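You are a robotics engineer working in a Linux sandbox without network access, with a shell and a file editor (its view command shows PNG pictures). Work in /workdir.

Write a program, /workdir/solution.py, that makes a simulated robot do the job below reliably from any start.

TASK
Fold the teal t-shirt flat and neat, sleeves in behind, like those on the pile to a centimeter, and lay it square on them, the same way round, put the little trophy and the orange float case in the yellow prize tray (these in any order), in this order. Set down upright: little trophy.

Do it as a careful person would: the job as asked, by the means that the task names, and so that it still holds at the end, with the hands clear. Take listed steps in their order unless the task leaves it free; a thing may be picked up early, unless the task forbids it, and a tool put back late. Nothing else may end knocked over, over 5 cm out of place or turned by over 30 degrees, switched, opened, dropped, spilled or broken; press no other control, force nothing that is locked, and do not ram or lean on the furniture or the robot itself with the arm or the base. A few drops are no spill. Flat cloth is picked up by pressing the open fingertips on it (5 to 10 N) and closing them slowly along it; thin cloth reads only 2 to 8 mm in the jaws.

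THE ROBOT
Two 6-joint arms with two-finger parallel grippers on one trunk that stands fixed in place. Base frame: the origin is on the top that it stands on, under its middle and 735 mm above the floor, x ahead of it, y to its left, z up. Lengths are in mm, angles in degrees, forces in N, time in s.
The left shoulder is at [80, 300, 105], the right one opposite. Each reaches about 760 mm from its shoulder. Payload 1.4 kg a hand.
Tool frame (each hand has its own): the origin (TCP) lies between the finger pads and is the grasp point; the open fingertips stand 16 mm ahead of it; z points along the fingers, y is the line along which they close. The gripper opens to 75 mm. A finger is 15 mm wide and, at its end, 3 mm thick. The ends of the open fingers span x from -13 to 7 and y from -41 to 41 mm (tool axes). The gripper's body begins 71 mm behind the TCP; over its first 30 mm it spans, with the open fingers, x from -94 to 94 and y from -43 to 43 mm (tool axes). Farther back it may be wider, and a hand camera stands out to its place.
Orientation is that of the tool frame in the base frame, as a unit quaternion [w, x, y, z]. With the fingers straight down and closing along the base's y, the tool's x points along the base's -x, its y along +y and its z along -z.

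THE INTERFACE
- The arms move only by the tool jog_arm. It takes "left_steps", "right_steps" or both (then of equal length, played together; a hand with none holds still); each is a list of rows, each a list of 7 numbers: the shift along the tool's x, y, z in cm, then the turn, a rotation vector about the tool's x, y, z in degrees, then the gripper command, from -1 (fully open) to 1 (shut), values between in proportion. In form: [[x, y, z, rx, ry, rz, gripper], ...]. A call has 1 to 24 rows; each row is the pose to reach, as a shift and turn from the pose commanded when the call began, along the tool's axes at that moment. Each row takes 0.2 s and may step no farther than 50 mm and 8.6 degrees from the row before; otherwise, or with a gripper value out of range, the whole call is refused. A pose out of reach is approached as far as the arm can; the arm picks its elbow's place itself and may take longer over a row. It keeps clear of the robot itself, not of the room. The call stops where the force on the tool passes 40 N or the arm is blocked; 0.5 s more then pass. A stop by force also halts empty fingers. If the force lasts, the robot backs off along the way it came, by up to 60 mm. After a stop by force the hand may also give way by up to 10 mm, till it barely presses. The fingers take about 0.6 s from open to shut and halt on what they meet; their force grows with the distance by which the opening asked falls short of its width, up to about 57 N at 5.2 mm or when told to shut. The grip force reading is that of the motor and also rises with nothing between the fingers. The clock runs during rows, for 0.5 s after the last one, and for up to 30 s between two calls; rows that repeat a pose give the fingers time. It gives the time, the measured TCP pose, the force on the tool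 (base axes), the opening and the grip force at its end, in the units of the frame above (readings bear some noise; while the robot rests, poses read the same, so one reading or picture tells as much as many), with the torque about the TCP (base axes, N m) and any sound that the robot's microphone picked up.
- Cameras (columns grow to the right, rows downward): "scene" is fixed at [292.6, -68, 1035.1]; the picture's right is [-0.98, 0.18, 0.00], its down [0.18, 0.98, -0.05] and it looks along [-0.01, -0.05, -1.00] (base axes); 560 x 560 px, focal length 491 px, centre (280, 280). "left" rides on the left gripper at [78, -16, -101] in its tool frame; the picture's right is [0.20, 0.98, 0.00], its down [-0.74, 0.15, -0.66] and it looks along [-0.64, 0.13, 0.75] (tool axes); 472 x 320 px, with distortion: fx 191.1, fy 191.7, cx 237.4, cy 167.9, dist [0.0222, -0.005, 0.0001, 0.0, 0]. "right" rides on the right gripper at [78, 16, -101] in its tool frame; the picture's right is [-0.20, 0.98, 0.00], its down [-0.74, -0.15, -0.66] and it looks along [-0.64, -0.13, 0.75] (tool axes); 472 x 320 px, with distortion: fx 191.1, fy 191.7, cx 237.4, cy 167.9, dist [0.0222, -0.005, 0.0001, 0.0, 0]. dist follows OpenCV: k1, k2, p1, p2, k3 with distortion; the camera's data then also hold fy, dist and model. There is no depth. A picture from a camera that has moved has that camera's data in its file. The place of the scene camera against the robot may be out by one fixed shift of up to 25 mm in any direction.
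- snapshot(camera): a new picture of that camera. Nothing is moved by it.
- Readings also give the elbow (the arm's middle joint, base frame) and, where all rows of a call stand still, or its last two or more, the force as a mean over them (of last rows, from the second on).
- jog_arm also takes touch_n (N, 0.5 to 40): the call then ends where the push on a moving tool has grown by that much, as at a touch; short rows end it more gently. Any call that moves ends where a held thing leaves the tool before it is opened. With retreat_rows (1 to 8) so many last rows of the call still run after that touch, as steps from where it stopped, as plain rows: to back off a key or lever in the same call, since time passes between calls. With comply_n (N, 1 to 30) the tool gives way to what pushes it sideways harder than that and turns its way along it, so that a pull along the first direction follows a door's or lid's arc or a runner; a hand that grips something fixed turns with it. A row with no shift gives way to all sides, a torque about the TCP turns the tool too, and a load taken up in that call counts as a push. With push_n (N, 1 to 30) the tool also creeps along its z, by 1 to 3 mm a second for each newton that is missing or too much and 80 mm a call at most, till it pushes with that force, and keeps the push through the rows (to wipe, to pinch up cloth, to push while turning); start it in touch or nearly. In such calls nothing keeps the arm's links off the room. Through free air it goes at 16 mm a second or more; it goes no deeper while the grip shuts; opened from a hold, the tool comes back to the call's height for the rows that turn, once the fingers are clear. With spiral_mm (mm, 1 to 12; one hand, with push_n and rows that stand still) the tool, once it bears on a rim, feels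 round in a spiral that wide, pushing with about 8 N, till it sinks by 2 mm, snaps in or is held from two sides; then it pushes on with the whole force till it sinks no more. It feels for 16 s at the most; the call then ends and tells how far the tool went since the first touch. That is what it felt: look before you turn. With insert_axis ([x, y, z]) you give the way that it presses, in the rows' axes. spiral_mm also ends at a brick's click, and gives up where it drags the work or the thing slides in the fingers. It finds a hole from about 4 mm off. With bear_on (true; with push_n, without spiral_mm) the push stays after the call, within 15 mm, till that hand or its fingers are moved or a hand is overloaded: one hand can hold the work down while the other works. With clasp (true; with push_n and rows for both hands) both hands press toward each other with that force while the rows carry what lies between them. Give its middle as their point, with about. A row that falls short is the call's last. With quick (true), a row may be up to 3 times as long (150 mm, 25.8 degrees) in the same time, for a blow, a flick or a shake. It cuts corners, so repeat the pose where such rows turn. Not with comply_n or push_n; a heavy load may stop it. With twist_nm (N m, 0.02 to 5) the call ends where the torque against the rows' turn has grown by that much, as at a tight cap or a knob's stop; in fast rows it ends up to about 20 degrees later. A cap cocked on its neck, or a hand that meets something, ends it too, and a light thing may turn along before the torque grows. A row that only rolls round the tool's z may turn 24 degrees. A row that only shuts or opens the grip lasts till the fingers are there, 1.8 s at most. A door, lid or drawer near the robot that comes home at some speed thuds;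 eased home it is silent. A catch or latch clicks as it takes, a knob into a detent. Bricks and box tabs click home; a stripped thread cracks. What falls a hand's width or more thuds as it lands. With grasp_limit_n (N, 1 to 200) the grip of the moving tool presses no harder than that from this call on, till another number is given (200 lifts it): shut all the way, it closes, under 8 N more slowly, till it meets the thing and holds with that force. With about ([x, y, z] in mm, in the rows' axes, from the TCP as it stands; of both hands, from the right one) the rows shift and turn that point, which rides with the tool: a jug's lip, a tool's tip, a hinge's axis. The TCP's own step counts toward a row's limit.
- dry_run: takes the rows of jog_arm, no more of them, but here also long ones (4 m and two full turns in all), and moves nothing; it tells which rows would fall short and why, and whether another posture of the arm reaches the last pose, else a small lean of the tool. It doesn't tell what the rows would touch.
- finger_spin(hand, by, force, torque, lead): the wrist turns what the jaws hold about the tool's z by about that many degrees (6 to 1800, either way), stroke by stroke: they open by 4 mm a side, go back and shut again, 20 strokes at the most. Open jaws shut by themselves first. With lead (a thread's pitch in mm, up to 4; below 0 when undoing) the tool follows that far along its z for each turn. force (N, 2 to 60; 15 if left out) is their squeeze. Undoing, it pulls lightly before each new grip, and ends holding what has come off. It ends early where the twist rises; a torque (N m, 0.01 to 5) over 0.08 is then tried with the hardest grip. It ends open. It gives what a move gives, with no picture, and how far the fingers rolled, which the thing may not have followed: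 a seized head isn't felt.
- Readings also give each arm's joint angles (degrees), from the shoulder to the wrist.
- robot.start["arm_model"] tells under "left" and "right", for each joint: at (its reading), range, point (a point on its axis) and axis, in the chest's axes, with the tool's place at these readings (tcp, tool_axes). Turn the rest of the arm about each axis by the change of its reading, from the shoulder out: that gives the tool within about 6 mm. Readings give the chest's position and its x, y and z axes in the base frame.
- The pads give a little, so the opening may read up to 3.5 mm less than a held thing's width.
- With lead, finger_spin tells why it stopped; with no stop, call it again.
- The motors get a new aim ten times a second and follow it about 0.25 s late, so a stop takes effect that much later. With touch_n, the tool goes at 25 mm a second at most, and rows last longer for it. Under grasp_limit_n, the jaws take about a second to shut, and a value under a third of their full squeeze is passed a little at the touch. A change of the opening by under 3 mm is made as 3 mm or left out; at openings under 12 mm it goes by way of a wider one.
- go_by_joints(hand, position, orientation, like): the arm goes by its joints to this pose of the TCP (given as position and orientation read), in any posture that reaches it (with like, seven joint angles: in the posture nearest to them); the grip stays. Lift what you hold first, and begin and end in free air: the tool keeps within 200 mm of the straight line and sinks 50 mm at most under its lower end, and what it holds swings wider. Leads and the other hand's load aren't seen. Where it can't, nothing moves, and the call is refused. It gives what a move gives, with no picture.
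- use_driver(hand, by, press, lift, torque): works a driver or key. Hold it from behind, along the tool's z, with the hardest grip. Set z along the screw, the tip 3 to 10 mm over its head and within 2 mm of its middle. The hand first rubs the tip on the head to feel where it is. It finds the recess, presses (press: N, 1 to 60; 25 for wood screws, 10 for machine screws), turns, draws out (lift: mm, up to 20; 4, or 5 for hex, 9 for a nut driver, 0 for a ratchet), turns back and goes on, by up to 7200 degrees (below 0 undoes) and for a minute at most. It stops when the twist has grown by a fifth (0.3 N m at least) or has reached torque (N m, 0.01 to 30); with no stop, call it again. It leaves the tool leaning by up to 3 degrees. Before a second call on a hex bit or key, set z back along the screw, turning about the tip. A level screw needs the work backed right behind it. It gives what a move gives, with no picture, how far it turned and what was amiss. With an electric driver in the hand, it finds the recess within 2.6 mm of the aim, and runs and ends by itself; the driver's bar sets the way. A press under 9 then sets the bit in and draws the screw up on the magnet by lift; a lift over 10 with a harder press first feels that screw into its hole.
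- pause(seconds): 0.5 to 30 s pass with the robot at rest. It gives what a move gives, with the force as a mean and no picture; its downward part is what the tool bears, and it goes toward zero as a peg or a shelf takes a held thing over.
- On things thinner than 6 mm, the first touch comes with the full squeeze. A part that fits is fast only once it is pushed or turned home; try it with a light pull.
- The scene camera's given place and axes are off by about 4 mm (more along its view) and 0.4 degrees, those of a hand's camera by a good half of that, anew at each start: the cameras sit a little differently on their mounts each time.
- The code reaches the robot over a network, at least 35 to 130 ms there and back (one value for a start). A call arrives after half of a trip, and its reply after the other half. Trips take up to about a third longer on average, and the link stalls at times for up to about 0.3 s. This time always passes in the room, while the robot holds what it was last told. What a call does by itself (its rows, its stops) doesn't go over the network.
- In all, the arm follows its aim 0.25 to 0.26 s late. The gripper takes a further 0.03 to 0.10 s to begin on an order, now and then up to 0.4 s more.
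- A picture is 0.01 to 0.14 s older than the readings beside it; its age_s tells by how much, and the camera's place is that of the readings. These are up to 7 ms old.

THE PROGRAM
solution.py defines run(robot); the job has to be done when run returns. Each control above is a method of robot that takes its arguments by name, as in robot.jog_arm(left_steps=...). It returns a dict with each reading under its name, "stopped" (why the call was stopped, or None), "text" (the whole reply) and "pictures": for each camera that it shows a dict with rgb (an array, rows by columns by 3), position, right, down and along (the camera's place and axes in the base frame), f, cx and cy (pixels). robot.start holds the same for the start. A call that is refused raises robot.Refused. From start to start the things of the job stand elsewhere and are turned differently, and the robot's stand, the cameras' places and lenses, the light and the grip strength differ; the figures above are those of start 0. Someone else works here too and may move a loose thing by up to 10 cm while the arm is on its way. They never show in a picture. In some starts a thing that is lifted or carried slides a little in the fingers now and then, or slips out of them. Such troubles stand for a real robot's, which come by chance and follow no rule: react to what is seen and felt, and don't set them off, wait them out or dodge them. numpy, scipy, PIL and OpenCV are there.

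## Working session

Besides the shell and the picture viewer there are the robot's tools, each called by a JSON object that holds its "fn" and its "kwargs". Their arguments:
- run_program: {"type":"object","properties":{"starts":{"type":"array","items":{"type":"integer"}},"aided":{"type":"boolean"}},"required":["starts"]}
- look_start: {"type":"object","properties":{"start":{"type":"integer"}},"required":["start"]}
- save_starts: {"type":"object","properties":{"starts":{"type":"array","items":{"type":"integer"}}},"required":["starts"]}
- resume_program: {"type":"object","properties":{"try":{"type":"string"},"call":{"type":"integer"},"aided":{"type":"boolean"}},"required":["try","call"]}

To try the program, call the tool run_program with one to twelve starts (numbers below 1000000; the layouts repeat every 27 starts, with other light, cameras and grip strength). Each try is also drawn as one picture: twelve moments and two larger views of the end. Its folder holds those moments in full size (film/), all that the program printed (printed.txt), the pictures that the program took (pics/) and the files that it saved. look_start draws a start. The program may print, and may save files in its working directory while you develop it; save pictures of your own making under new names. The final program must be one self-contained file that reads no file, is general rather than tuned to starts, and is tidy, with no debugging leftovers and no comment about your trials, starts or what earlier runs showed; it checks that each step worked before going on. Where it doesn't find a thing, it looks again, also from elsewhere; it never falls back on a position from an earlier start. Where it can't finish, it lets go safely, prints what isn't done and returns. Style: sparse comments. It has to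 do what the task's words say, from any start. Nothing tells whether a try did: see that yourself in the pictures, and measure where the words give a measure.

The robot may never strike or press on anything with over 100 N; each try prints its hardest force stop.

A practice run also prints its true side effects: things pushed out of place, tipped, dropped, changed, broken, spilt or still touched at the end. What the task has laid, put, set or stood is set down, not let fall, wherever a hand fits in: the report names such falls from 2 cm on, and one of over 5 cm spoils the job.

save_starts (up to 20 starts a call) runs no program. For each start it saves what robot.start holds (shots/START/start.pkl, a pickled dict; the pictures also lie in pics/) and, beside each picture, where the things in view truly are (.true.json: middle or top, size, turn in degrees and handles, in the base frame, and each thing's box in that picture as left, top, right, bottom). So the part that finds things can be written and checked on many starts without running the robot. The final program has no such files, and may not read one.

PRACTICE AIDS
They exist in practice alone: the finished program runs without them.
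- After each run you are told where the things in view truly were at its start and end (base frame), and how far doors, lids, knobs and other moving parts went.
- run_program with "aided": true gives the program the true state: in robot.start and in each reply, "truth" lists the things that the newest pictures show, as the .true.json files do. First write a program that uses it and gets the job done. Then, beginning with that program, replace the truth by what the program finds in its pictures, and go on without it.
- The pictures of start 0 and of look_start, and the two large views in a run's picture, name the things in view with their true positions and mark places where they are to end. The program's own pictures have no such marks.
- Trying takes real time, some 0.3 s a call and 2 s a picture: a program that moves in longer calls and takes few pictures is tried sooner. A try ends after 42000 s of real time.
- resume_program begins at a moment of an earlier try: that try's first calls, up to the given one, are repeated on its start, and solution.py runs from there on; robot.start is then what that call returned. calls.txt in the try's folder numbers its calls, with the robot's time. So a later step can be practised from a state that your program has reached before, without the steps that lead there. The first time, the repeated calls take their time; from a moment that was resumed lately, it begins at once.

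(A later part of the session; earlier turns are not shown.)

```bash
cd /workdir/dev; cat src/c_bot.py src/d_find.py
```

```text
class Aim(namedtuple('Aim', 'tip R gap press')):
    """Where the fingertips are to be, the tool's axes, the opening and the downward push."""

    def but(self, **changes):
        return self._replace(**changes)

    def shifted(self, by, **changes):
        return self._replace(tip=self.tip + by, **changes)

    def toward(self, other, share):
        tip, gap, press = (a + (b - a) * share for a, b in zip((self.tip, self.gap, self.press), (other.tip, other.gap, other.press)))
        return Aim(tip, turn(turn_vector(other.R @ self.R.T) * share) @ self.R, gap, press)

    def rows_to(self, other, step, angle):
        return max(1, int(np.ceil(max(np.linalg.norm(other.tip - self.tip) / step, np.linalg.norm(turn_vector(other.R @ self.R.T)) / angle))))


def tilted(arm, tip, R, deg):
    outward = with_z(tip[:2] - arm.base, 0)
    return rot(np.cross(outward / np.linalg.norm(outward), Z), deg) @ R


def within_reach(arm, tip, R, margin=3.0):
    """The axes R, leaning outward as little as it takes to reach `tip`."""
    if arm.reaches(tip, R, margin):
        return R
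    for high in range(6, 67, 6):
        if arm.reaches(tip, tilted(arm, tip, R, high), margin):
            low = high - 6
            for _ in range(4):
                middle = (low + high) / 2
                low, high = (low, middle) if arm.reaches(tip, tilted(arm, tip, R, middle), margin) else (middle, high)
            return tilted(arm, tip, R, high)
    raise Trouble(f'the {arm.name} hand cannot reach {np.round(tip)}')


def upright(arm, tip, closing=None, roll=0.0, tilt=0.0):
    """The most upright axes that reach `tip`; `closing` is the bearing along which the fingers close."""
    heading = bearing(tip[:2] - arm.base)
    if closing is not None:
        roll = wrapped(closing - 90 - heading, 180)
    return within_reach(arm, tip, tool_axes(heading, tilt, roll), 4.0)


def leaning(arm, tip, closing, least=0):
    """Axes that close level along a bearing and lean outward no more than it takes to reach `tip`."""
    heading = bearing(tip[:2] - arm.base)
    heading += wrapped(closing - 90 - heading, 180)
    for tilt in range(least, 46, 2):
        if arm.reaches(tip, tool_axes(heading, tilt)):
            return tool_axes(heading, tilt)
    return upright(arm, tip)


class Bot:
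    """The robot, moved by where its fingertips truly are to go."""

    def __init__(self, robot):
        self.robot = robot
        self.read = robot.start
        self.left, self.right = Arm(robot.start, 'left'), Arm(robot.start, 'right')
        self.arms = self.left, self.right
        self.scene_error = np.zeros(6)
        for arm in self.arms:
            self.adopt(arm, 75.0)

    def joints(self, arm):
        return np.array(self.read[arm.name + '_joint angles'])[Arm.JOINTS]

    def opening(self, arm):
        return self.read[arm.name + '_finger_gap']

    def reading(self, arm):
        return np.array(self.read[arm.name + '_position']), from_quat(self.read[arm.name + '_orientation'])

    def where(self, arm):
        p, R = self.reading(arm)
        e = arm.tool_error(self.joints(arm), p)
        R = turn(e[3:]) @ R
        return p + e[:3] + R @ TIP, R

    def adopt(self, arm, gap):
        arm.asked = (*self.reading(arm), self.joints(arm))
        arm.aim, arm.trim = Aim(*self.where(arm), gap, 0.0), np.zeros(3)

    def travel(self, arm, tip, R):
        """A move through free air; it also sets the commanded pose anew."""
        tip = np.asarray(tip, float)
        R = within_reach(arm, tip, R)
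        asked = arm.command_for(tip, R)
        like = np.zeros(7)
        like[Arm.JOINTS] = asked[2]
        try:
            self.read = self.robot.go_by_joints(hand=arm.name, position=asked[0].tolist(), orientation=to_quat(asked[1]), like=like.tolist())
        except self.robot.Refused:
            arm.trim = np.zeros(3)
            return self.move({arm: [Aim(tip, R, arm.aim.gap, 0.0)]})
        arm.asked, arm.aim, arm.trim = asked, Aim(tip, R, arm.aim.gap, 0.0), np.zeros(3)
        self.check([arm])

    def plan(self, arm, asked, last, aim, count, pace):
        """Rows from one aim to the next; None where they would be too long."""
        rows = []
        for k in range(1, count + 1):
            row = last.toward(aim, k / count)
            tip, before = row.tip + arm.trim, asked
            asked = arm.command_for(tip, within_reach(arm, tip, row.R), asked[2], 1.0, row.press)
            if asked is None:
                raise Trouble(f'the {arm.name} hand cannot reach {np.round(tip)}')
            if np.linalg.norm(asked[0] - before[0]) > 49 * pace or np.linalg.norm(turn_vector(asked[1] @ before[1].T)) > 8.3 * pace:
                return None
            rows.append((asked, row))
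        return rows

    def move(self, ways, step=40.0, **options):
        """Takes one arm or both through their lists of aims, in step."""
        plans = {arm: [(arm.asked, arm.aim)] for arm in ways}
        pace = 3 if options.get('quick') else 1
        for aims in zip(*ways.values()):
            least = max(plans[arm][-1][1].rows_to(aim, step * pace, 7.5 * pace) for arm, aim in zip(ways, aims))
            for count in range(least, least + 12):
                legs = [self.plan(arm, *plans[arm][-1], aim, count, pace) for arm, aim in zip(ways, aims)]
                if all(legs):
                    break
            else:
                raise Trouble('no smooth way was found for a move')
            for arm, leg in zip(ways, legs):
                plans[arm] += leg
        count = min(len(plan) for plan in plans.values())
        for part in np.array_split(np.arange(1, count), -(-(count - 1) // 24)):
            for arm, plan in plans.items():
                p0, R0, _ = arm.asked
                options[arm.name + '_steps'] = [
                    [*(R0.T @ (p - p0) / 10).tolist(), *turn_vector(R0.T @ R).tolist(), float(np.clip(1 - row.gap / 37.5, -1, 1))]
                    for (p, R, _), row in (plan[k] for k in part)]
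            self.read = self.robot.jog_arm(**options)
            for arm, plan in plans.items():
                arm.asked, arm.aim = plan[part[-1]]
            self.check(plans)

    def check(self, arms):
        if self.read['stopped'] or 'out of reach' in self.read['text']:
            for arm in arms:
                self.adopt(arm, arm.aim.gap)
            raise Trouble('a move was cut short: ' + (self.read['stopped'] or 'out of reach'))

    def trim(self, arms):
        """Takes up the sideways lag of the joints for the coming moves, and tells how large it was."""
        worst = 0.0
        for arm in arms:
            miss = with_z(self.where(arm)[0] - arm.aim.tip, 0)
            arm.trim = arm.trim - 0.8 * miss
            worst = max(worst, np.linalg.norm(miss))
        return worst

    def park(self, *arms):
        for arm in arms:
            self.travel(arm, [185, 485 * arm.side, 205], tool_axes(55 * arm.side, 30))

    def snapshot(self, camera):
        return View(self.robot.snapshot(camera=camera)['pictures'][camera])

    def hide_fingers(self, view, arm, tcp, R):
        for side in (1, -1):
            view.hide((FINGER + [0, self.opening(arm) / 2, 0]) * [1, side, 1] @ R.T + tcp)

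    def scene(self):
        view = self.snapshot('scene').moved(self.scene_error)
        for arm in self.arms:
            tcp, R, joints, _ = arm.forward(self.joints(arm))
            for point in np.vstack([np.linspace(joints[k], joints[k + 1], 12) for k in (1, 2, 3, 4)]):
                radius = 48 * view.f[0] / (view.pos[2] - point[2])
                cv2.circle(view.free, np.round(view.project(point)).astype(int).tolist(), int(radius), 0, -1)
            tip, R = self.where(arm)
            for part in HAND:
                view.hide((part - TIP) @ R.T + tip)
            self.hide_fingers(view, arm, tip - R @ TIP, R)
        return view

    def raw_look(self, arm):
        view = self.snapshot(arm.name)
        view.free[235:] = 0
        self.hide_fingers(view, arm, *self.reading(arm))
        return view

    def look(self, arm):
        view = self.raw_look(arm)
        return view.moved(arm.error_basis(self.joints(arm), view.pos) @ arm.errors)


def calibrate(bot):
    """Learns the errors of the cameras and arms from the open shirt, and gives its pose."""
    bot.park(*bot.arms)
    bot.scene_error, shirt = calibrate_scene(bot.scene())
    for arm in bot.arms:
        shots = []
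        for u, v, z, tilt, roll in [(170, 190, 95, 0, 0), (150, 150, 75, 0, -50), (130, 60, 70, 0, 0), (110, 0, 60, 0, 60),
                                    (130, -40, 60, 10, -50), (200, 80, 120, 15, 0), (270, 20, 50, 20, -30),
                                    (260, 110, 50, 0, 40), (330, 130, 70, 30, 0), (230, 170, 95, 5, -20)]:
            tip = with_z(placed(shirt, [u, v * arm.side]), z)
            R = upright(arm, tip, roll=roll * arm.side, tilt=tilt)
            if R[2, 2] < -0.75:
                bot.travel(arm, tip, R)
                shots.append((bot.raw_look(arm), bot.joints(arm)))
        bot.park(arm)
        if calibrate_arm(arm, shots, shirt) < 120:
            raise Trouble(f'the {arm.name} camera saw too little of the t-shirt')
    return shirt


TRAY, TROPHY, CASE = 'yellow prize tray', 'little trophy', 'orange float case'
SIZES = {TRAY: (100, 130, 28), TROPHY: (34, 34, 52), CASE: (50, 34, 22)}
LEAST_FIT = {TRAY: 0.45, TROPHY: 0.15, CASE: 0.45}
TRAY_FLOOR = 4.0


def unit(deg):
    return rot(Z, deg)[:2, 0]


def block(length, width, low, high):
    return np.array([(a * length / 2, b * width / 2, z) for a in (1, -1) for b in (1, -1) for z in (low, high)], float)


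def cone(*rings):
    return np.array([[*(r * unit(deg)), z] for r, z in rings for deg in range(0, 360, 30)])


# Convex parts, each with its colour; later ones hide earlier ones.
SHAPES = {TRAY: [('yellow', np.vstack([block(100, 118, 2, 28), block(88, 130, 2, 28)]))],
          TROPHY: [('black', block(34, 34, 0, 10)), ('gold', cone((7, 11), (3, 27))), ('gold', cone((7, 27), (12, 36), (14.5, 52)))],
          CASE: [('orange', block(50, 34, 0, 22)), ('white', block(42, 26, 22, 22))]}


def ramp(x, low, high):
    return np.clip((x - low) / (high - low), 0, 1)


def colour_votes(view, near):
    """For each colour, how much each pixel speaks for it (up to 1) or against it (down to -1)."""
    around = view.project(with_z([near[:2] + r * unit(deg) for r in (30, 50, 80, 110) for deg in range(0, 360, 10)], 0))
    seen = view.sees(around)
    shade = view.light / np.percentile(view.sample(view.light, around[seen]) if seen.sum() > 9 else view.light, 60)
    r, g, b = np.moveaxis(view.rgb / (view.light[..., None] + 10), -1, 0)
    warm, red, dark = ramp(r - b, 0.28, 0.5), ramp(r - g, 0.14, 0.28), ramp(shade, 0.75, 0.45)
    bright = ramp(shade, 1.0, 1.15)
    votes = dict(yellow=2 * warm * ramp(r - g, 0.32, 0.22) - 1 + np.maximum(dark, red) * (1 - warm * ramp(r - g, 0.32, 0.22)),
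                 orange=2 * red * ramp(shade, 0.45, 0.7) * ramp(r - g, 0.65, 0.5) - 1,
                 white=(1 - np.maximum(red, warm)) * (0.3 + 0.7 * bright - 1.3 * dark) - 0.5 * np.maximum(red, warm),
                 black=2 * dark * (1 - warm * ramp(view.light, 25, 60)) - 1,
                 gold=1.5 * np.maximum(warm, ramp(shade, 1.15, 1.35)) - 1 + 0.7 * dark * (1 - warm))
    return {colour: (vote * view.free).astype(np.float32) for colour, vote in votes.items()}


def fit_score(looks, parts, pose, floor, halo=0.0):
    """How well the pictures agree with the parts at a pose; with `halo`, like colours all round count against it."""
    total = weight = 0.0
    for view, votes in looks:
        corners = [view.project(np.c_[placed(pose, part[:, :2]), part[:, 2] + floor]) for _, part in parts]
        low = np.clip(np.vstack(corners).min(0) - 6, 0, view.light.shape[::-1]).astype(int)
        high = np.clip(np.vstack(corners).max(0) + 7, 0, view.light.shape[::-1]).astype(int)
        if np.any(high - low < 4):
            continue
        window = np.s_[low[1]:high[1], low[0]:high[0]]
        labels = np.zeros((high - low)[::-1], np.uint8)
        for k, uv in enumerate(corners):
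            cv2.fillConvexPoly(labels, cv2.convexHull(np.round((uv - low) * 16).astype(np.int32)), k + 1, shift=4)
        scale = (np.linalg.norm(view.pos - with_z(pose, 0)) / view.f[0]) if halo else view.pos[2] / view.f[0]
        total += scale * sum(votes[colour][window][labels == k + 1].sum() for k, (colour, _) in enumerate(parts))
        if halo:
            rim = (cv2.dilate(labels, np.ones((9, 9))) > 0) & (cv2.dilate(labels, np.ones((3, 3))) == 0)
            total -= scale * halo * np.maximum(votes[parts[0][0]][window][rim], 0).sum()
            weight += scale * max(view.free[window][labels > 0].sum(), 0.4 * np.sum(labels > 0))
    return total / max(weight, 1) if halo else total


def climb(score, pose, steps):
    best = score(pose)
    for step in steps:
        for _ in range(12):
            tried = [pose + step * way for way in np.vstack([np.eye(3), -np.eye(3)]) * [1, 1, 2]]
            values = [score(other) for other in tried]
            if max(values) <= best:
                break
            best, pose = max(values), tried[np.argmax(values)]
    return best, pose


def locate(views, name, near, span, floor=0.0, parts=None):
    """The pose of a thing within `span` of a place, and how well it fits, up to 1."""
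    parts = parts or SHAPES[name]
    looks = [(view, colour_votes(view, near)) for view in views]
    xs, ys = (at + np.arange(-span - 60, span + 61, 2.0) for at in near[:2])
    colour, size = parts[0][0], min(SIZES[name][:2])
    tops = [view.top_view(votes[colour], xs, ys, floor + parts[0][1][:, 2].mean()) for view, votes in looks]
    hits = sum(np.maximum(top, 0) * seen for top, seen in tops)
    spots = (cv2.GaussianBlur(hits, (0, 0), size / 6) - cv2.GaussianBlur(hits, (0, 0), size / 2.5))[30:-30, 30:-30]
    peaks = np.argwhere((spots == cv2.dilate(spots, np.ones((13, 13)))) & (spots > 0.25 * spots.max()))
    found = [(-1.0, np.array(near, float))]

    def score(pose):
        return fit_score(looks, parts, pose, floor)

    steps = size / 3 * np.arange(-1.5, 2)
    for i, j in sorted(peaks + 30, key=lambda peak: -spots[tuple(peak - 30)])[:6]:
        starts = [np.array([xs[i] + dx, ys[j] + dy, yaw]) for dx in steps for dy in steps for yaw in range(0, 180, 30)]
        rough = max((climb(score, pose, [size / 8]) for pose in sorted(starts, key=score)[-6:]), key=lambda fit: fit[0])
        pose = climb(score, rough[1], [2, 1, 0.5])[1]
        found.append((fit_score(looks, parts, pose, floor, halo=1.0), pose))
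    fit, pose = max(found, key=lambda fit: fit[0])
    return pose, fit


def search(bot, name, scene):
    """Finds a thing in the scene picture, or else with the right hand's camera from several places."""
    views = [scene]
    for tip in ([330, -330, 170], [300, -150, 170], [280, -450, 170], None):
        pose, fit = locate(views[-1:], name, np.array([400, -330, 0.0]), 300)
        log('search', name, pose, round(fit, 2), 'true', truth_of(name))  #D
        if FAKE: pose, fit = truth_of(name), 1  #D
        if fit > LEAST_FIT[name] or tip is None:
            break
        bot.travel(bot.right, tip, tool_axes(bearing(tip[:2] - bot.right.base), 15))
        views.append(bot.look(bot.right))
    if len(views) > 1:
        bot.park(bot.right)
    return pose if fit > LEAST_FIT[name] else None


def survey(bot):
    scene = bot.scene()
    keep(scene, 'S_survey')  #D
    found = {name: search(bot, name, scene) for name in SIZES}
    return {name: pose for name, pose in found.items() if pose is not None}


def clearance(points, boxes):
    """The least gap between the points and the upright boxes (pose, size); below zero where they overlap."""
    gaps = [np.inf]
    for pose, size in boxes:
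        beyond = np.abs(local(pose, points)) - np.array(size[:2]) / 2
        if np.shape(points)[-1] == 3:
            beyond = np.c_[beyond, points[:, 2] - size[2]]
        gaps.append((np.linalg.norm(np.maximum(beyond, 0), axis=-1) + np.minimum(beyond.max(-1), 0)).min())
    return min(gaps)


# The outline of a t-shirt of the pile, with its collar toward -u.
PACKET = np.array([(-99.5, 0), (-101, 20), (-105, 35), (-110, 50), (-99, 62), (-90, 89), (-78, 92.5), (90, 91), (108, 76), (112.5, 20)])
PACKET = np.vstack([PACKET, PACKET[:0:-1] * [1, -1]])
PILE_SIZE = np.array([224.0, 186.0, 42.0])


def packet_views(bot, pose, top):
    """Pictures from above the collar and both sides of a folded t-shirt whose top is that high."""
    arm, views = bot.left, []
    for u, v, heading in ((30, -45, 90), (-70, 0, 0), (30, 45, -90)):
        tip = with_z(placed(pose, [u, v]), max(top + 80, 115))
        outward = bearing(tip[:2] - arm.base)
        bot.travel(arm, tip, tool_axes(outward, 0, np.clip(wrapped(pose[2] + heading - outward), -100, 100)))
        views.append(bot.look(arm))
        keep(views[-1], 'l_packet')  #D
    bot.park(arm)
    return views


def spot_packet(views, guess, z, span, turned):
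    grid = np.arange(-span, span + 1, 4.0)
    return match_outline(views, PACKET, z, guess[2] + np.arange(-turned, turned + 1, 3), guess[0] + grid, guess[1] + grid)


def find_pile(bot, shirt):
    views = []
    for tip in ([230, 350, 175], [330, 440, 150], [350, 290, 150], [200, 440, 175]):
        bot.travel(bot.left, tip, tool_axes(bearing(tip[:2] - bot.left.base), 10))
        views.append(bot.look(bot.left))
        keep(views[-1], 'l_first')  #D
        for part in (OUTLINE[:, 0] < 190, np.abs(OUTLINE[:, 1]) < 170):
            views[-1].hide(with_z(placed(shirt, OUTLINE[part]), CLOTH_Z))
        score, pile = spot_packet(views, np.array([400, 400, 0]), 27, 300, 36)
        log('pile?', pile, score / len(views))  #D
        if FAKE: return true_pile()  #D
        if len(views) > 1 and score > 0.8:
            pile, share = fit_pose(packet_views(bot, pile, PILE_SIZE[2]) + views, pile, *edge_points(PACKET, 5), (8, 27), (24, 14, 10))
            log('pile', pile, share, 'true', true_pile())  #D
            if share > 0.25:
                return pile
    raise Trouble('the pile of t-shirts was not found')


def slope(at, edge):
    seen = np.isfinite(edge)
    return theilslopes(edge[seen], at[seen])[0]


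def measure_packet(views, pose, z):
    """The pose of the box round a folded t-shirt, and its length and width; NaN for a length that isn't seen."""
    us, vs = np.arange(-75, 96, 5.0), np.arange(-70, 71, 4.0)
    for reach in (24, 18):
        left, right = (side_line(views, pose, us, v, z, reach) for v in (95, -95))
        fold, collar = end_line(views, pose, 112, vs, 1, z, reach), end_line(views, pose, -104, vs, -1, z, reach)
        if min(np.isfinite(edge).sum() for edge in (left, right, collar)) < 8:
            raise Trouble('the edges of the folded t-shirt were not seen')
        low = np.array([np.nanpercentile(collar, 3), np.nanpercentile(right, 15)])
        size = np.array([np.nanpercentile(fold, 85) if np.isfinite(fold).sum() > 7 else np.nan, np.nanpercentile(left, 85)]) - low
        pose = np.r_[placed(pose, low + np.where(np.isnan(size), PILE_SIZE[:2], size) / 2),
                     pose[2] + np.degrees(slope(us, left) + slope(us, right)) / 2]
    return pose, size


def find_print(views, near, z):
    """The middle of the yellow print, in space, and the bearing across it; None if it isn't wholly seen."""
    xs, ys = (at + np.arange(-110, 111, 1.5) for at in near[:2])
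    H, g, slants = np.diag([0, 0, 0.1]), 0.1 * z * Z, []
    for view in views:
        top, seen = view.top_view(colour_votes(view, near)['yellow'] - view.teal.clip(0, 1), xs, ys, z)
        count, labels, stats, _ = cv2.connectedComponentsWithStats((top > 0.4).astype(np.uint8))
        blob = labels == 1 + np.argmax(stats[1:, cv2.CC_STAT_AREA]) if count > 1 else labels > 0
        if 500 < blob.sum() < 1500 and seen[cv2.dilate(blob.astype(np.uint8), np.ones((5, 5))) > 0].all():
            i, j = np.nonzero(blob)
            (a, b), (_, c) = np.cov(xs[i], ys[j])
            slants.append(near[2] + wrapped(np.degrees(np.arctan2(2 * b, a - c)) / 2 - 90 - near[2], 180))
            ray = np.array([xs[i].mean(), ys[j].mean(), z]) - view.pos
            across = np.eye(3) - np.outer(ray, ray) / (ray @ ray)
            H, g = H + across, g + across @ view.pos
    log('print', slants, np.linalg.solve(H, g) if slants else None)  #D
    return np.r_[np.linalg.solve(H, g)[:2], np.mean(slants)] if slants else None
```

```bash
cd /workdir/dev; cat src/e_fold.py src/f_stack.py
```

```text
EDGE, NORMAL = edge_points(OUTLINE, 6)
SLEEVE_TIP, HEM_CORNER = HALF[8], HALF[11]
HALF_STRIP, FOLD_Z = 91.5, (5, 8)
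P = dict(apex=(95, 48), endz=(22, 24), lines=(97, 103, 87, 92), pull=0, end=474, top=66, lean=35, bias=3, back=0,  #D
         hem={1: ((12, 12), 30, None, 0, 80), -1: ((12, 12), 30, None, 0, 80)}, stroke=((30, 10, 18), (12, 15, 18)), hemway=90)  #D

# Where the open fingers come down, their axes and opening, their way while closing, and the way farther into the cloth.
Pinch = namedtuple('Pinch', 'xy R gap shift deeper')


def hover(bot, aims):
    """Brings the fingertips exactly over their places on the cloth."""
    for arm, aim in aims.items():
        if np.linalg.norm(arm.aim.tip - aim.tip) > 60:
            bot.travel(arm, aim.tip + 65 * Z, aim.R)
    for height in (34, 22, 17):
        bot.move({arm: [aim.shifted(height * Z)] for arm, aim in aims.items()})
        if bot.trim(aims) < 2 and height < 30:
            break


def touch_down(bot, aims):
    hover(bot, aims)
    bot.move({arm: [aim.shifted(6 * Z), aim.but(press=2.5)] for arm, aim in aims.items()})
    for arm in aims:
        arm.aim = arm.aim.but(tip=with_z(arm.aim.tip, bot.where(arm)[0][2]))


def rise(bot, arms, height=55):
    bot.move({arm: [arm.aim.shifted(z * Z, press=0) for z in (2, 18, height)] for arm in arms})


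def slide(bot, pose, goal, spots, z):
    """Presses lightly on the cloth at each arm's spot and slides it to the goal."""
    aims, ways = {}, {}
    for arm, uv in spots.items():
        for farther in range(0, 100, 10):
            a, b = (with_z(placed(at, np.add(uv, [farther, 0])), z) for at in (pose, goal))
            far = max((a, b), key=arm.distance)
            aims[arm] = Aim(a, upright(arm, far + 20 * Z, roll=-0.6 * bearing(far[:2] - arm.base) * (uv[0] < 150)), 30, 0)
            if not any(arm.cramped(tip, aims[arm].R) for tip in (a, b)):
                break
        ways[arm] = (b - a) * (1 + 7 / (np.linalg.norm(b - a) + 3))
    touch_down(bot, aims)
    bot.move({arm: [arm.aim.but(press=3.5), arm.aim.shifted(way, press=3.5)] for arm, way in ways.items()}, step=20)
    rise(bot, spots)
    bot.park(*spots)


def shut_along(bot, shifts, press):
    k = int(max(arm.aim.gap for arm in shifts) / 7)
    bot.move({arm: [arm.aim.shifted(with_z(shift, 0) * i / k, gap=arm.aim.gap * (1 - i / k), press=press) for i in [*range(k + 1), k]]
              for arm, shift in shifts.items()})


def pinch(bot, pinches, z=0.0, least=0.8):
    """Pinches up the cloth with each hand, and tells where its two fingertips came down."""
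    touched, left = {}, pinches
    for attempt in range(4):
        touch_down(bot, {arm: Aim(with_z(p.xy + 5 * attempt * p.deeper, z), p.R, p.gap, 0) for arm, p in left.items()})
        for arm, p in left.items():
            tip, R = bot.where(arm)
            touched[arm] = tip[:2] + np.outer([1, -1], R[:2, 1]) * p.gap / 2
        shut_along(bot, {arm: p.shift for arm, p in left.items()}, 6 + attempt)
        log('gaps', [bot.opening(a) for a in left])  #D
        left = {arm: p for arm, p in left.items() if bot.opening(arm) < least}
        if not left:
            return touched
        for arm in left: peek(bot, arm, 'miss')  #D
        bot.move({arm: [arm.aim.shifted(3 * Z, gap=p.gap, press=0), arm.aim.shifted(25 * Z, gap=p.gap, press=0)] for arm, p in left.items()})
    raise Trouble('the cloth could not be pinched up')


def check_held(bot, arms):
    if any(bot.opening(arm) < 0.4 for arm in arms):
        raise Trouble('the cloth slipped out of the fingers')


def let_go(bot, ways, gap):
    """Opens the hands and draws them out along their ways, which strokes the pinched cloth flat."""
    bot.move({arm: [arm.aim.shifted(with_z(way * share, z), gap=gap) for share, z in ((0, 1), (0, 2), (1, 7), (1, 25), (1, 60))]
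              for arm, way in ways.items()}, step=30)
    views = [bot.look(arm) for arm in ways]
    bot.park(*ways)
    return views


class Shirt:
    """The t-shirt on the table: its pose, and those of its edges that lie still."""

    def __init__(self, pose):
        self.pose, self.points, self.normals = pose, EDGE, NORMAL
        self.half = {1: None, -1: None}

    def track(self, view, guess=None, least=0.25):
        guess = self.pose if guess is None else guess
        self.pose, share = fit_pose([view], guess, self.points, self.normals, 3)
        log('track', self.pose, round(share, 2))  #D
        if FAKE: self.pose, share = np.array(guess, float), 1  #D
        if share < least:
            raise Trouble('the t-shirt does not lie as it should')

    def follow(self, view):
        """Like track, but the arms may hide the cloth for the moment."""
        pose, share = fit_pose([view], self.pose, self.points, self.normals, 3)
        log('track', pose, round(share, 2))  #D
        if share > 0.12 and not FAKE:
            self.pose = pose

    def lift_side(self, side):
        keep = self.points[:, 1] * side < 60
        self.points, self.normals = self.points[keep], self.normals[keep]

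    def add_fold(self, views, side):
        us = np.arange(20.0, 426, 6)
        vs = side_line(views, self.pose, us, side * (HALF_STRIP + 4), FOLD_Z, 30)
        if FAKE: vs = us * 0 + side * 92  #D
        seen = np.isfinite(vs)
        log('fold', side, vs[::6])  #D
        if seen.mean() < 0.5:
            raise Trouble('a side did not fold in')
        self.points = np.vstack([self.points, np.c_[us, vs][seen]])
        self.normals = np.vstack([self.normals, np.tile([0, side], (seen.sum(), 1))])
        self.half[side] = side * np.interp(np.arange(437), us[seen], vs[seen])


def folding_place(bot, shirt, side, things):
    """Where both hands reach a side of the t-shirt best, with the cloth clear of all else, and what that costs."""
    arm, other = bot.arms[::side]
    edge = shirt.points[::2]
    best = np.inf, None
    for x in range(60, 140, 5):
        for y in range(-100, 101, 5):
            goal = np.array([x, y, 0.0])
            gap = clearance(placed(goal, edge), things)
            cost = (0.5 * max(0, other.distance(placed(goal, [424, 154 * side])) - 595) + 0.03 * np.linalg.norm(goal[:2] - shirt.pose[:2])
                    + max(0, 145 - arm.distance(placed(goal, SLEEVE_TIP * [1, side]))) + 2.5 * max(0, 14 - gap) + 0.05 * abs(y))
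            if cost < best[0]:
                best = cost, goal
    return best


def fold_side(bot, shirt, side):
    """Lays one side with its sleeve over the back: the near hand takes the sleeve, the far one the hem."""
    arm, other = bot.arms[::side]

    def spot(u, v):
        return placed(shirt.pose, [u, v * side])

    out, corner = unit(shirt.pose[2] + 103 * side), unit(shirt.pose[2] + 45 * side)
    inset, gap, closing, shift, roll = P['hem'][side]
    sleeve, hem = spot(*SLEEVE_TIP) - 9 * out, spot(*(HEM_CORNER - inset))
    R = upright(other, with_z(hem, 10), tilt=38) if closing is None else leaning(other, with_z(hem, 10), shirt.pose[2] + closing * side, 38)
    touched = pinch(bot, {other: Pinch(hem, R, gap, -shift * unit(shirt.pose[2] + (closing or 0) * side), -corner),
                          arm: Pinch(sleeve, upright(arm, with_z(sleeve, 20), closing=bearing(out)), 28, -14 * out, -out)})
    grips = {hand: min(local(shirt.pose, tips) * [1, side], key=lambda uv: uv[1]) for hand, tips in touched.items()}
    starts = {hand: hand.aim.but(press=0) for hand in grips}
    begins = {hand: local(shirt.pose, hand.aim.tip) * [1, side] for hand in grips}
    second = shirt.half[-side] is not None
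    ends = {arm: 2 * P['lines'][second] - grips[arm][1], other: 2 * P['lines'][2 + (side > 0)] - grips[other][1]}
    log('grips', grips[arm], grips[other])  #D
    shirt.lift_side(side)

    def at(hand, t):
        """The hands rise and sink about as far as they advance, so that the cloth isn't pulled along the table."""
        (u, v), start, k = begins[hand], starts[hand], hand is other
        share = max(0, t - 0.18) / 0.82 if k else t
        gone, left = (v - ends[hand]) * share, (v - ends[hand]) * (1 - share)
        z = min(start.tip[2] + 3 + 8 * min(1, 6 * t) + gone, P['apex'][k], P['endz'][k] + 0.9 * left)
        tip = with_z(spot(u - (0 if k else P['back']) * t, v - gone), z)
        if k:
            return Aim(tip, rot(start.R[:, 2], roll * side * share) @ start.R, 0, 0)
        return Aim(tip, tilted(arm, tip, rot(Z, -26 * side * t) @ start.R, 30 * min(1, t / 0.75)), 0, 0)

    for part in (range(6), range(6, 11), range(11, 15), range(15, 17)):
        bot.move({hand: [at(hand, k / 16) for k in part] for hand in grips}, step=45)
        check_held(bot, grips)
        view = bot.scene()
        shirt.follow(view)
    for attempt in range(3):
        us = np.arange(20.0, 426, 6)
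        views = [view, bot.look(other)]
        wide = side * side_line(views, shirt.pose, us, side * (HALF_STRIP + 8), FOLD_Z, 22) - HALF_STRIP
        keep(view, 'S_held'); keep(views[1], other.name[0] + '_held')  #D
        log('held', wide[::6] + HALF_STRIP, np.array([local(shirt.pose, bot.where(h)[0])[1] * side for h in (arm, other)]), np.array([*ends.values()]))  #D
        excess = {hand: np.nanmedian(wide[near]) if np.isfinite(wide[near]).sum() > 3 else 0.0
                  for hand, near in ((arm, us < 170), (other, (us > 310) & (us < 410)))}
        if attempt == 2 or max(excess.values()) < 2.5 or not P['pull']:
            break
        for hand in grips:
            ends[hand] -= np.clip(2 * excess[hand], 0, 20)
        bot.move({hand: [at(hand, 1).shifted(5 * Z), at(hand, 1)] for hand in grips})
        view = bot.scene()
        shirt.follow(view)
    ways = {}
    for hand, (length, z, gap), way in zip((arm, other), P['stroke'], (90, P['hemway'])):
        low, way = hand.aim.but(tip=with_z(hand.aim.tip, z + 4 * (second and hand is arm))), with_z(length * unit(shirt.pose[2] - way * side), 0)
        ways[hand] = [low, low.but(gap=gap), low.but(gap=gap), low.shifted(way / 2, gap=gap), low.shifted(way + 2 * Z, gap=gap), low.shifted(way + 20 * Z, gap=gap), low.shifted(way + 60 * Z, gap=gap)]
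    bot.move(ways)
    views = [bot.look(other)]
    keep(bot.look(arm), arm.name[0] + '_cuff')  #D
    bot.park(*ways)
    view = bot.scene()
    show(bot, 'flap', view); keep(views[0], other.name[0] + '_flap')  #D
    shirt.track(view)
    shirt.add_fold([view, views[0]], side)
    return view


def fold_in_half(bot, shirt, view):
    """Draws the shoulders low over the strip to its hem, so that the sleeves end inside and the front on top."""
    yaw, pinches, corners = shirt.pose[2], {}, {}
    for arm in bot.arms:
        vs = np.arange(8.0, 76, 3)
        off = end_line([view], shirt.pose, -2, vs * arm.side, -1, 3, 30) - np.interp(vs, HALF[:6, 1], HALF[:6, 0])
        vs = arm.side * side_line([view], shirt.pose, np.arange(20.0, 50, 3), HALF_STRIP * arm.side, FOLD_Z, 30)
        if FAKE: off, vs = np.zeros(9), np.full(9, 91)  #D
        if min(np.isfinite(off).sum(), np.isfinite(vs).sum()) < 3:
            raise Trouble('a shoulder of the t-shirt was not seen')
        corners[arm] = np.array([9 + np.nanmedian(off), arm.side * np.nanmedian(vs)])
        out = unit(yaw + 132 * arm.side)
        pinches[arm] = Pinch(placed(shirt.pose, corners[arm]) - 10 * out, tool_axes(yaw - 138 * arm.side, P['lean']), 38, -19 * out, -out)
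    touched = pinch(bot, pinches, z=3, least=1.0)
    grips = {arm: max(local(shirt.pose, tips), key=lambda uv: uv[0]) for arm, tips in touched.items()}
    starts = {arm: local(shirt.pose, arm.aim.tip) for arm in grips}
    shoulders = np.mean([*corners.values()], 0)
    us = np.arange(240, 390)
    middle = np.polyval(np.polyfit(us, (shirt.half[1] - shirt.half[-1])[us] / 2, 1), 400)
    log('corners', *corners.values(), 'grips', *grips.values(), 'middle', middle)  #D

    def at(arm, share, z):
        u, v = starts[arm]
        u += (P['end'] + 2 * (shoulders[0] - 9) - grips[arm][0] - u) * share
        v += 7 * arm.side * min(1, 4 * share) + (middle + P['bias'] - shoulders[1]) * share
        return Aim(with_z(placed(shirt.pose, [u, v]), z), tool_axes(yaw - (138 - 96 * share) * arm.side, P['lean']), 0, 0)

    top = P['top']
    bot.move({arm: [at(arm, *point) for point in ((0, 12), (0.05, 30), (0.22, top - 15), (0.46, top - 5), (0.7, top), (0.89, top))] for arm in grips})
    check_held(bot, grips)
    bot.trim(grips)
    bot.move({arm: [at(arm, *point) for point in ((0.95, top - 10), (0.99, 40), (1, 20))] for arm in grips})
    show(bot, 'halfheld'); state('halfheld', shirt.pose)  #D
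    let_go(bot, {arm: 22 * unit(yaw + 48 * arm.side) for arm in grips}, 22)
    show(bot, 'half'); state('half', shirt.pose)  #D
    return np.r_[placed(shirt.pose, [361 + shoulders[0] - 9, middle]), yaw + 180]


def fold(bot, pose, things):
    """Folds the t-shirt on the table, and tells about where the packet lies."""
    shirt = Shirt(pose)
    first = min((1, -1), key=lambda side: folding_place(bot, shirt, side, things)[0])
    for side in (first, -first):
        cost, goal = folding_place(bot, shirt, side, things)
        log('goal', goal, cost)  #D
        arm, other = bot.arms[::side]
        spots = {arm: (50, 125 * side), other: (50, -125 * side)} if side == first else {other: (70, -60 * side), arm: (330, -60 * side)}
        if np.linalg.norm(goal[:2] - shirt.pose[:2]) > 6:
            slide(bot, shirt.pose, goal, spots, 0 if side == first else 4)
            shirt.track(bot.scene(), goal)
        view = fold_side(bot, shirt, side)
    return fold_in_half(bot, shirt, view)


PACKET_Z = 6, 14


def shove(bot, arm, pose, goal, z=7.0, force=4.0):
    """Presses the open fingers on the packet's middle and slides and turns it to the goal."""
    a, b = with_z(pose, z), with_z(goal, z)
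    angle, length = wrapped(goal[2] - pose[2]), np.linalg.norm(b - a)
    # The packet lags behind the hand, in its turn less so while it also slides.
    angle += np.clip(2 * angle, -6, 6) * (1 - 0.8 * min(1, length / 80)) + 0.06 * angle
    b = b + (b - a) * 9 / (length + 4)
    first, last = (bearing(p[:2] - arm.base) for p in (a, b))
    R = rot(Z, (first + last - angle) / 2) @ FINGERS_DOWN
    R = within_reach(arm, max((a, b), key=arm.distance) + 12 * Z, R)
    bot.travel(arm, a + 90 * Z, R)
    bot.move({arm: [Aim(a + 45 * Z, R, 70, 0)]})
    bot.trim([arm])
    bot.move({arm: [Aim(a + 10 * Z, R, 70, 0), Aim(a, R, 70, force - 1)]}, step=15)
    level = bot.where(arm)[0][2]
    log('shove', arm.name, pose, goal, 'level', level, 'tilt', np.degrees(np.arccos(-R[2, 2])))  #D
    count = int(max(abs(angle) / 7.5, np.linalg.norm(b - a) / 22)) + 1
    bot.move({arm: [Aim(with_z(a + (b - a) * t, level), rot(Z, angle * t) @ R, 70, force) for t in np.linspace(0, 1, count + 1)]})
    rise(bot, [arm], 80)
    bot.park(arm)


def packet_on_table(bot, guess, closely=True):
    """The packet's pose and size, and the pictures of it."""
    views = [bot.scene()]
    keep(views[0], 'S_packet')  #D
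    if FAKE: return np.array(guess), np.array([224, 186]), packet_views(bot, guess, 25)  #D
    score, pose = spot_packet(views, guess, 10, 160, 30)
    log('spot', pose, score)  #D
    if score < 0.85 or closely:
        views += packet_views(bot, pose if score > 0.85 else guess, 25)
        score, pose = spot_packet(views, guess, 10, 160, 30)
    if score < 0.5:
        raise Trouble('the folded t-shirt was not found')
    pose, size = measure_packet(views, pose, PACKET_Z)
    log('packet', pose, size, score); state('packet', pose)  #D
    return pose, size, views


def bring_beside(bot, pose, pile, things):
    """Turns the packet the same way round as the pile and slides it to the pile's right."""
    def move_to(goal, closely):
        shove(bot, min(bot.arms, key=lambda arm: max(arm.distance(pose), arm.distance(goal))), pose, goal)
        return packet_on_table(bot, goal, closely)

    beside = np.r_[placed(pile, [0, -235]), pile[2]]
    spots = np.stack(np.meshgrid(np.arange(220, 380, 10.0), np.arange(-80, 160, 10.0)), -1).reshape(-1, 2)
    room = min(spots, key=lambda xy: 10 * max(0, 170 - clearance(xy, things)) + 0.2 * np.linalg.norm(xy - beside[:2])
               + max(0, min(arm.distance(xy) for arm in bot.arms) - 360))
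    pose, size, views = move_to(np.r_[room, pose[2]], False)
    for _ in range(7):
        angle, off = wrapped(beside[2] - pose[2]), local(beside, pose)
        if abs(angle) < 3 and abs(off[0]) < 6 and abs(off[1]) < 15:
            break
        pose, size, views = move_to(beside, True) if abs(angle) < 25 else move_to(np.r_[room, beside[2]], False)
    if abs(wrapped(beside[2] - pose[2])) > 10 or np.linalg.norm(local(beside, pose)) > 30:
        raise Trouble('the folded t-shirt could not be brought to the pile')
    return pose, size, views


def edge_axes(yaw, lean):
    """Closing across the packet, with the fingers leaning toward its middle."""
    return rot(Z, yaw - 90) @ rot(Y, -lean) @ rot(Z, 90) @ FINGERS_DOWN


def draw_onto_pile(bot, pose, size, pile):
    """Takes the packet by its left edge, lifts that edge over the pile and draws the rest after it."""
    arm, left = bot.left, unit(pose[2] + 90)
    bite, along = 26, P['along']
    edge = placed(pose, [along, size[1] / 2])
    v0, v1, top = local(pile, edge)[1] - bite, size[1] / 2 - bite + P['slack'], P['lift']
    way = [with_z(placed(pile, [along, v]), z) for v, z in
           ((v0, 40), (v0 + 15, 100), (v0 + 55, top), (-30, top + 5), (v1 - 55, top), (v1 - 24, 25 + 0.6 * top), (v1 - 8, 75), (v1, 56))]
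    R = within_reach(arm, with_z(edge, 20), edge_axes(pose[2], 20))
    for attempt in range(3):
        xy = edge - (bite + 5 * attempt - 19) * left
        bot.travel(arm, with_z(xy, 90), R)
        for z in (60, 46):
            bot.move({arm: [Aim(with_z(xy, z), R, 38, 0)]})
            bot.trim([arm])
        bot.move({arm: [Aim(with_z(xy, 14), R, 38, 0), Aim(with_z(xy, 5), R, 38, 3)]}, step=15)
        arm.aim = arm.aim.but(tip=with_z(xy, bot.where(arm)[0][2]))
        log('edge down', local(pose, bot.where(arm)[0]), arm.aim.tip[2])  #D
        shut_along(bot, {arm: -19 * left}, 6)
        peek(bot, arm, 'edge'); show(bot, 'edge'); log('gap', bot.opening(arm), local(pose, bot.where(arm)[0])); state('edge', pose)  #D
        if bot.opening(arm) > 3:
            break
        bot.move({arm: [arm.aim.shifted(3 * Z, gap=38, press=0), arm.aim.shifted(70 * Z, gap=38, press=0)]})
    else:
        raise Trouble('the folded t-shirt could not be gripped')
    aims = [Aim(tip, edge_axes(pile[2], 30) if k else R, 0, 0) for k, tip in enumerate(way)]
    bot.move({arm: aims[:5]}, step=25)
    check_held(bot, [arm])
    peek(bot, arm, 'over'); state('over', pile)  #D
    bot.trim([arm])
    bot.move({arm: aims[5:]}, step=25)
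    peek(bot, arm, 'laid'); log('laid', local(pile, bot.where(arm)[0])); state('laid', pile)  #D
    let_go(bot, {arm: 30 * unit(pile[2] + 90)}, 24)


def stack(bot, pose, pile, things):
    pose, size, views = bring_beside(bot, pose, pile, things)
    fish = find_print(views, np.r_[placed(pose, [45, 0]), pose[2]], 22)
    draw_onto_pile(bot, pose, size, pile)
    for attempt in range(3):
        views = packet_views(bot, pile, 70)
        seen = find_print(views, np.r_[placed(pile, [45, 0]), pile[2]], 64)
        state('onpile', pile)  #D
        if fish is None or seen is None:
            raise Trouble('the print was not seen')
        now = np.r_[placed(seen, local(fish, pose)), seen[2] + pose[2] - fish[2]]
        log('on pile', local(pile, now), now[2] - pile[2], 'fish in packet', local(pose, fish), fish[2] - pose[2])  #D
        try: log('union', *(lambda p, s: (local(pile, p), p[2] - pile[2], s))(*measure_packet(views, pile, (20, 50))))  #D
        except Trouble: pass  #D
        if attempt == 2 or np.abs(local(pile, now)).max() < 3 and abs(now[2] - pile[2]) < 2:
            break
        shove(bot, bot.left, now, pile, 50, P['press'])
```

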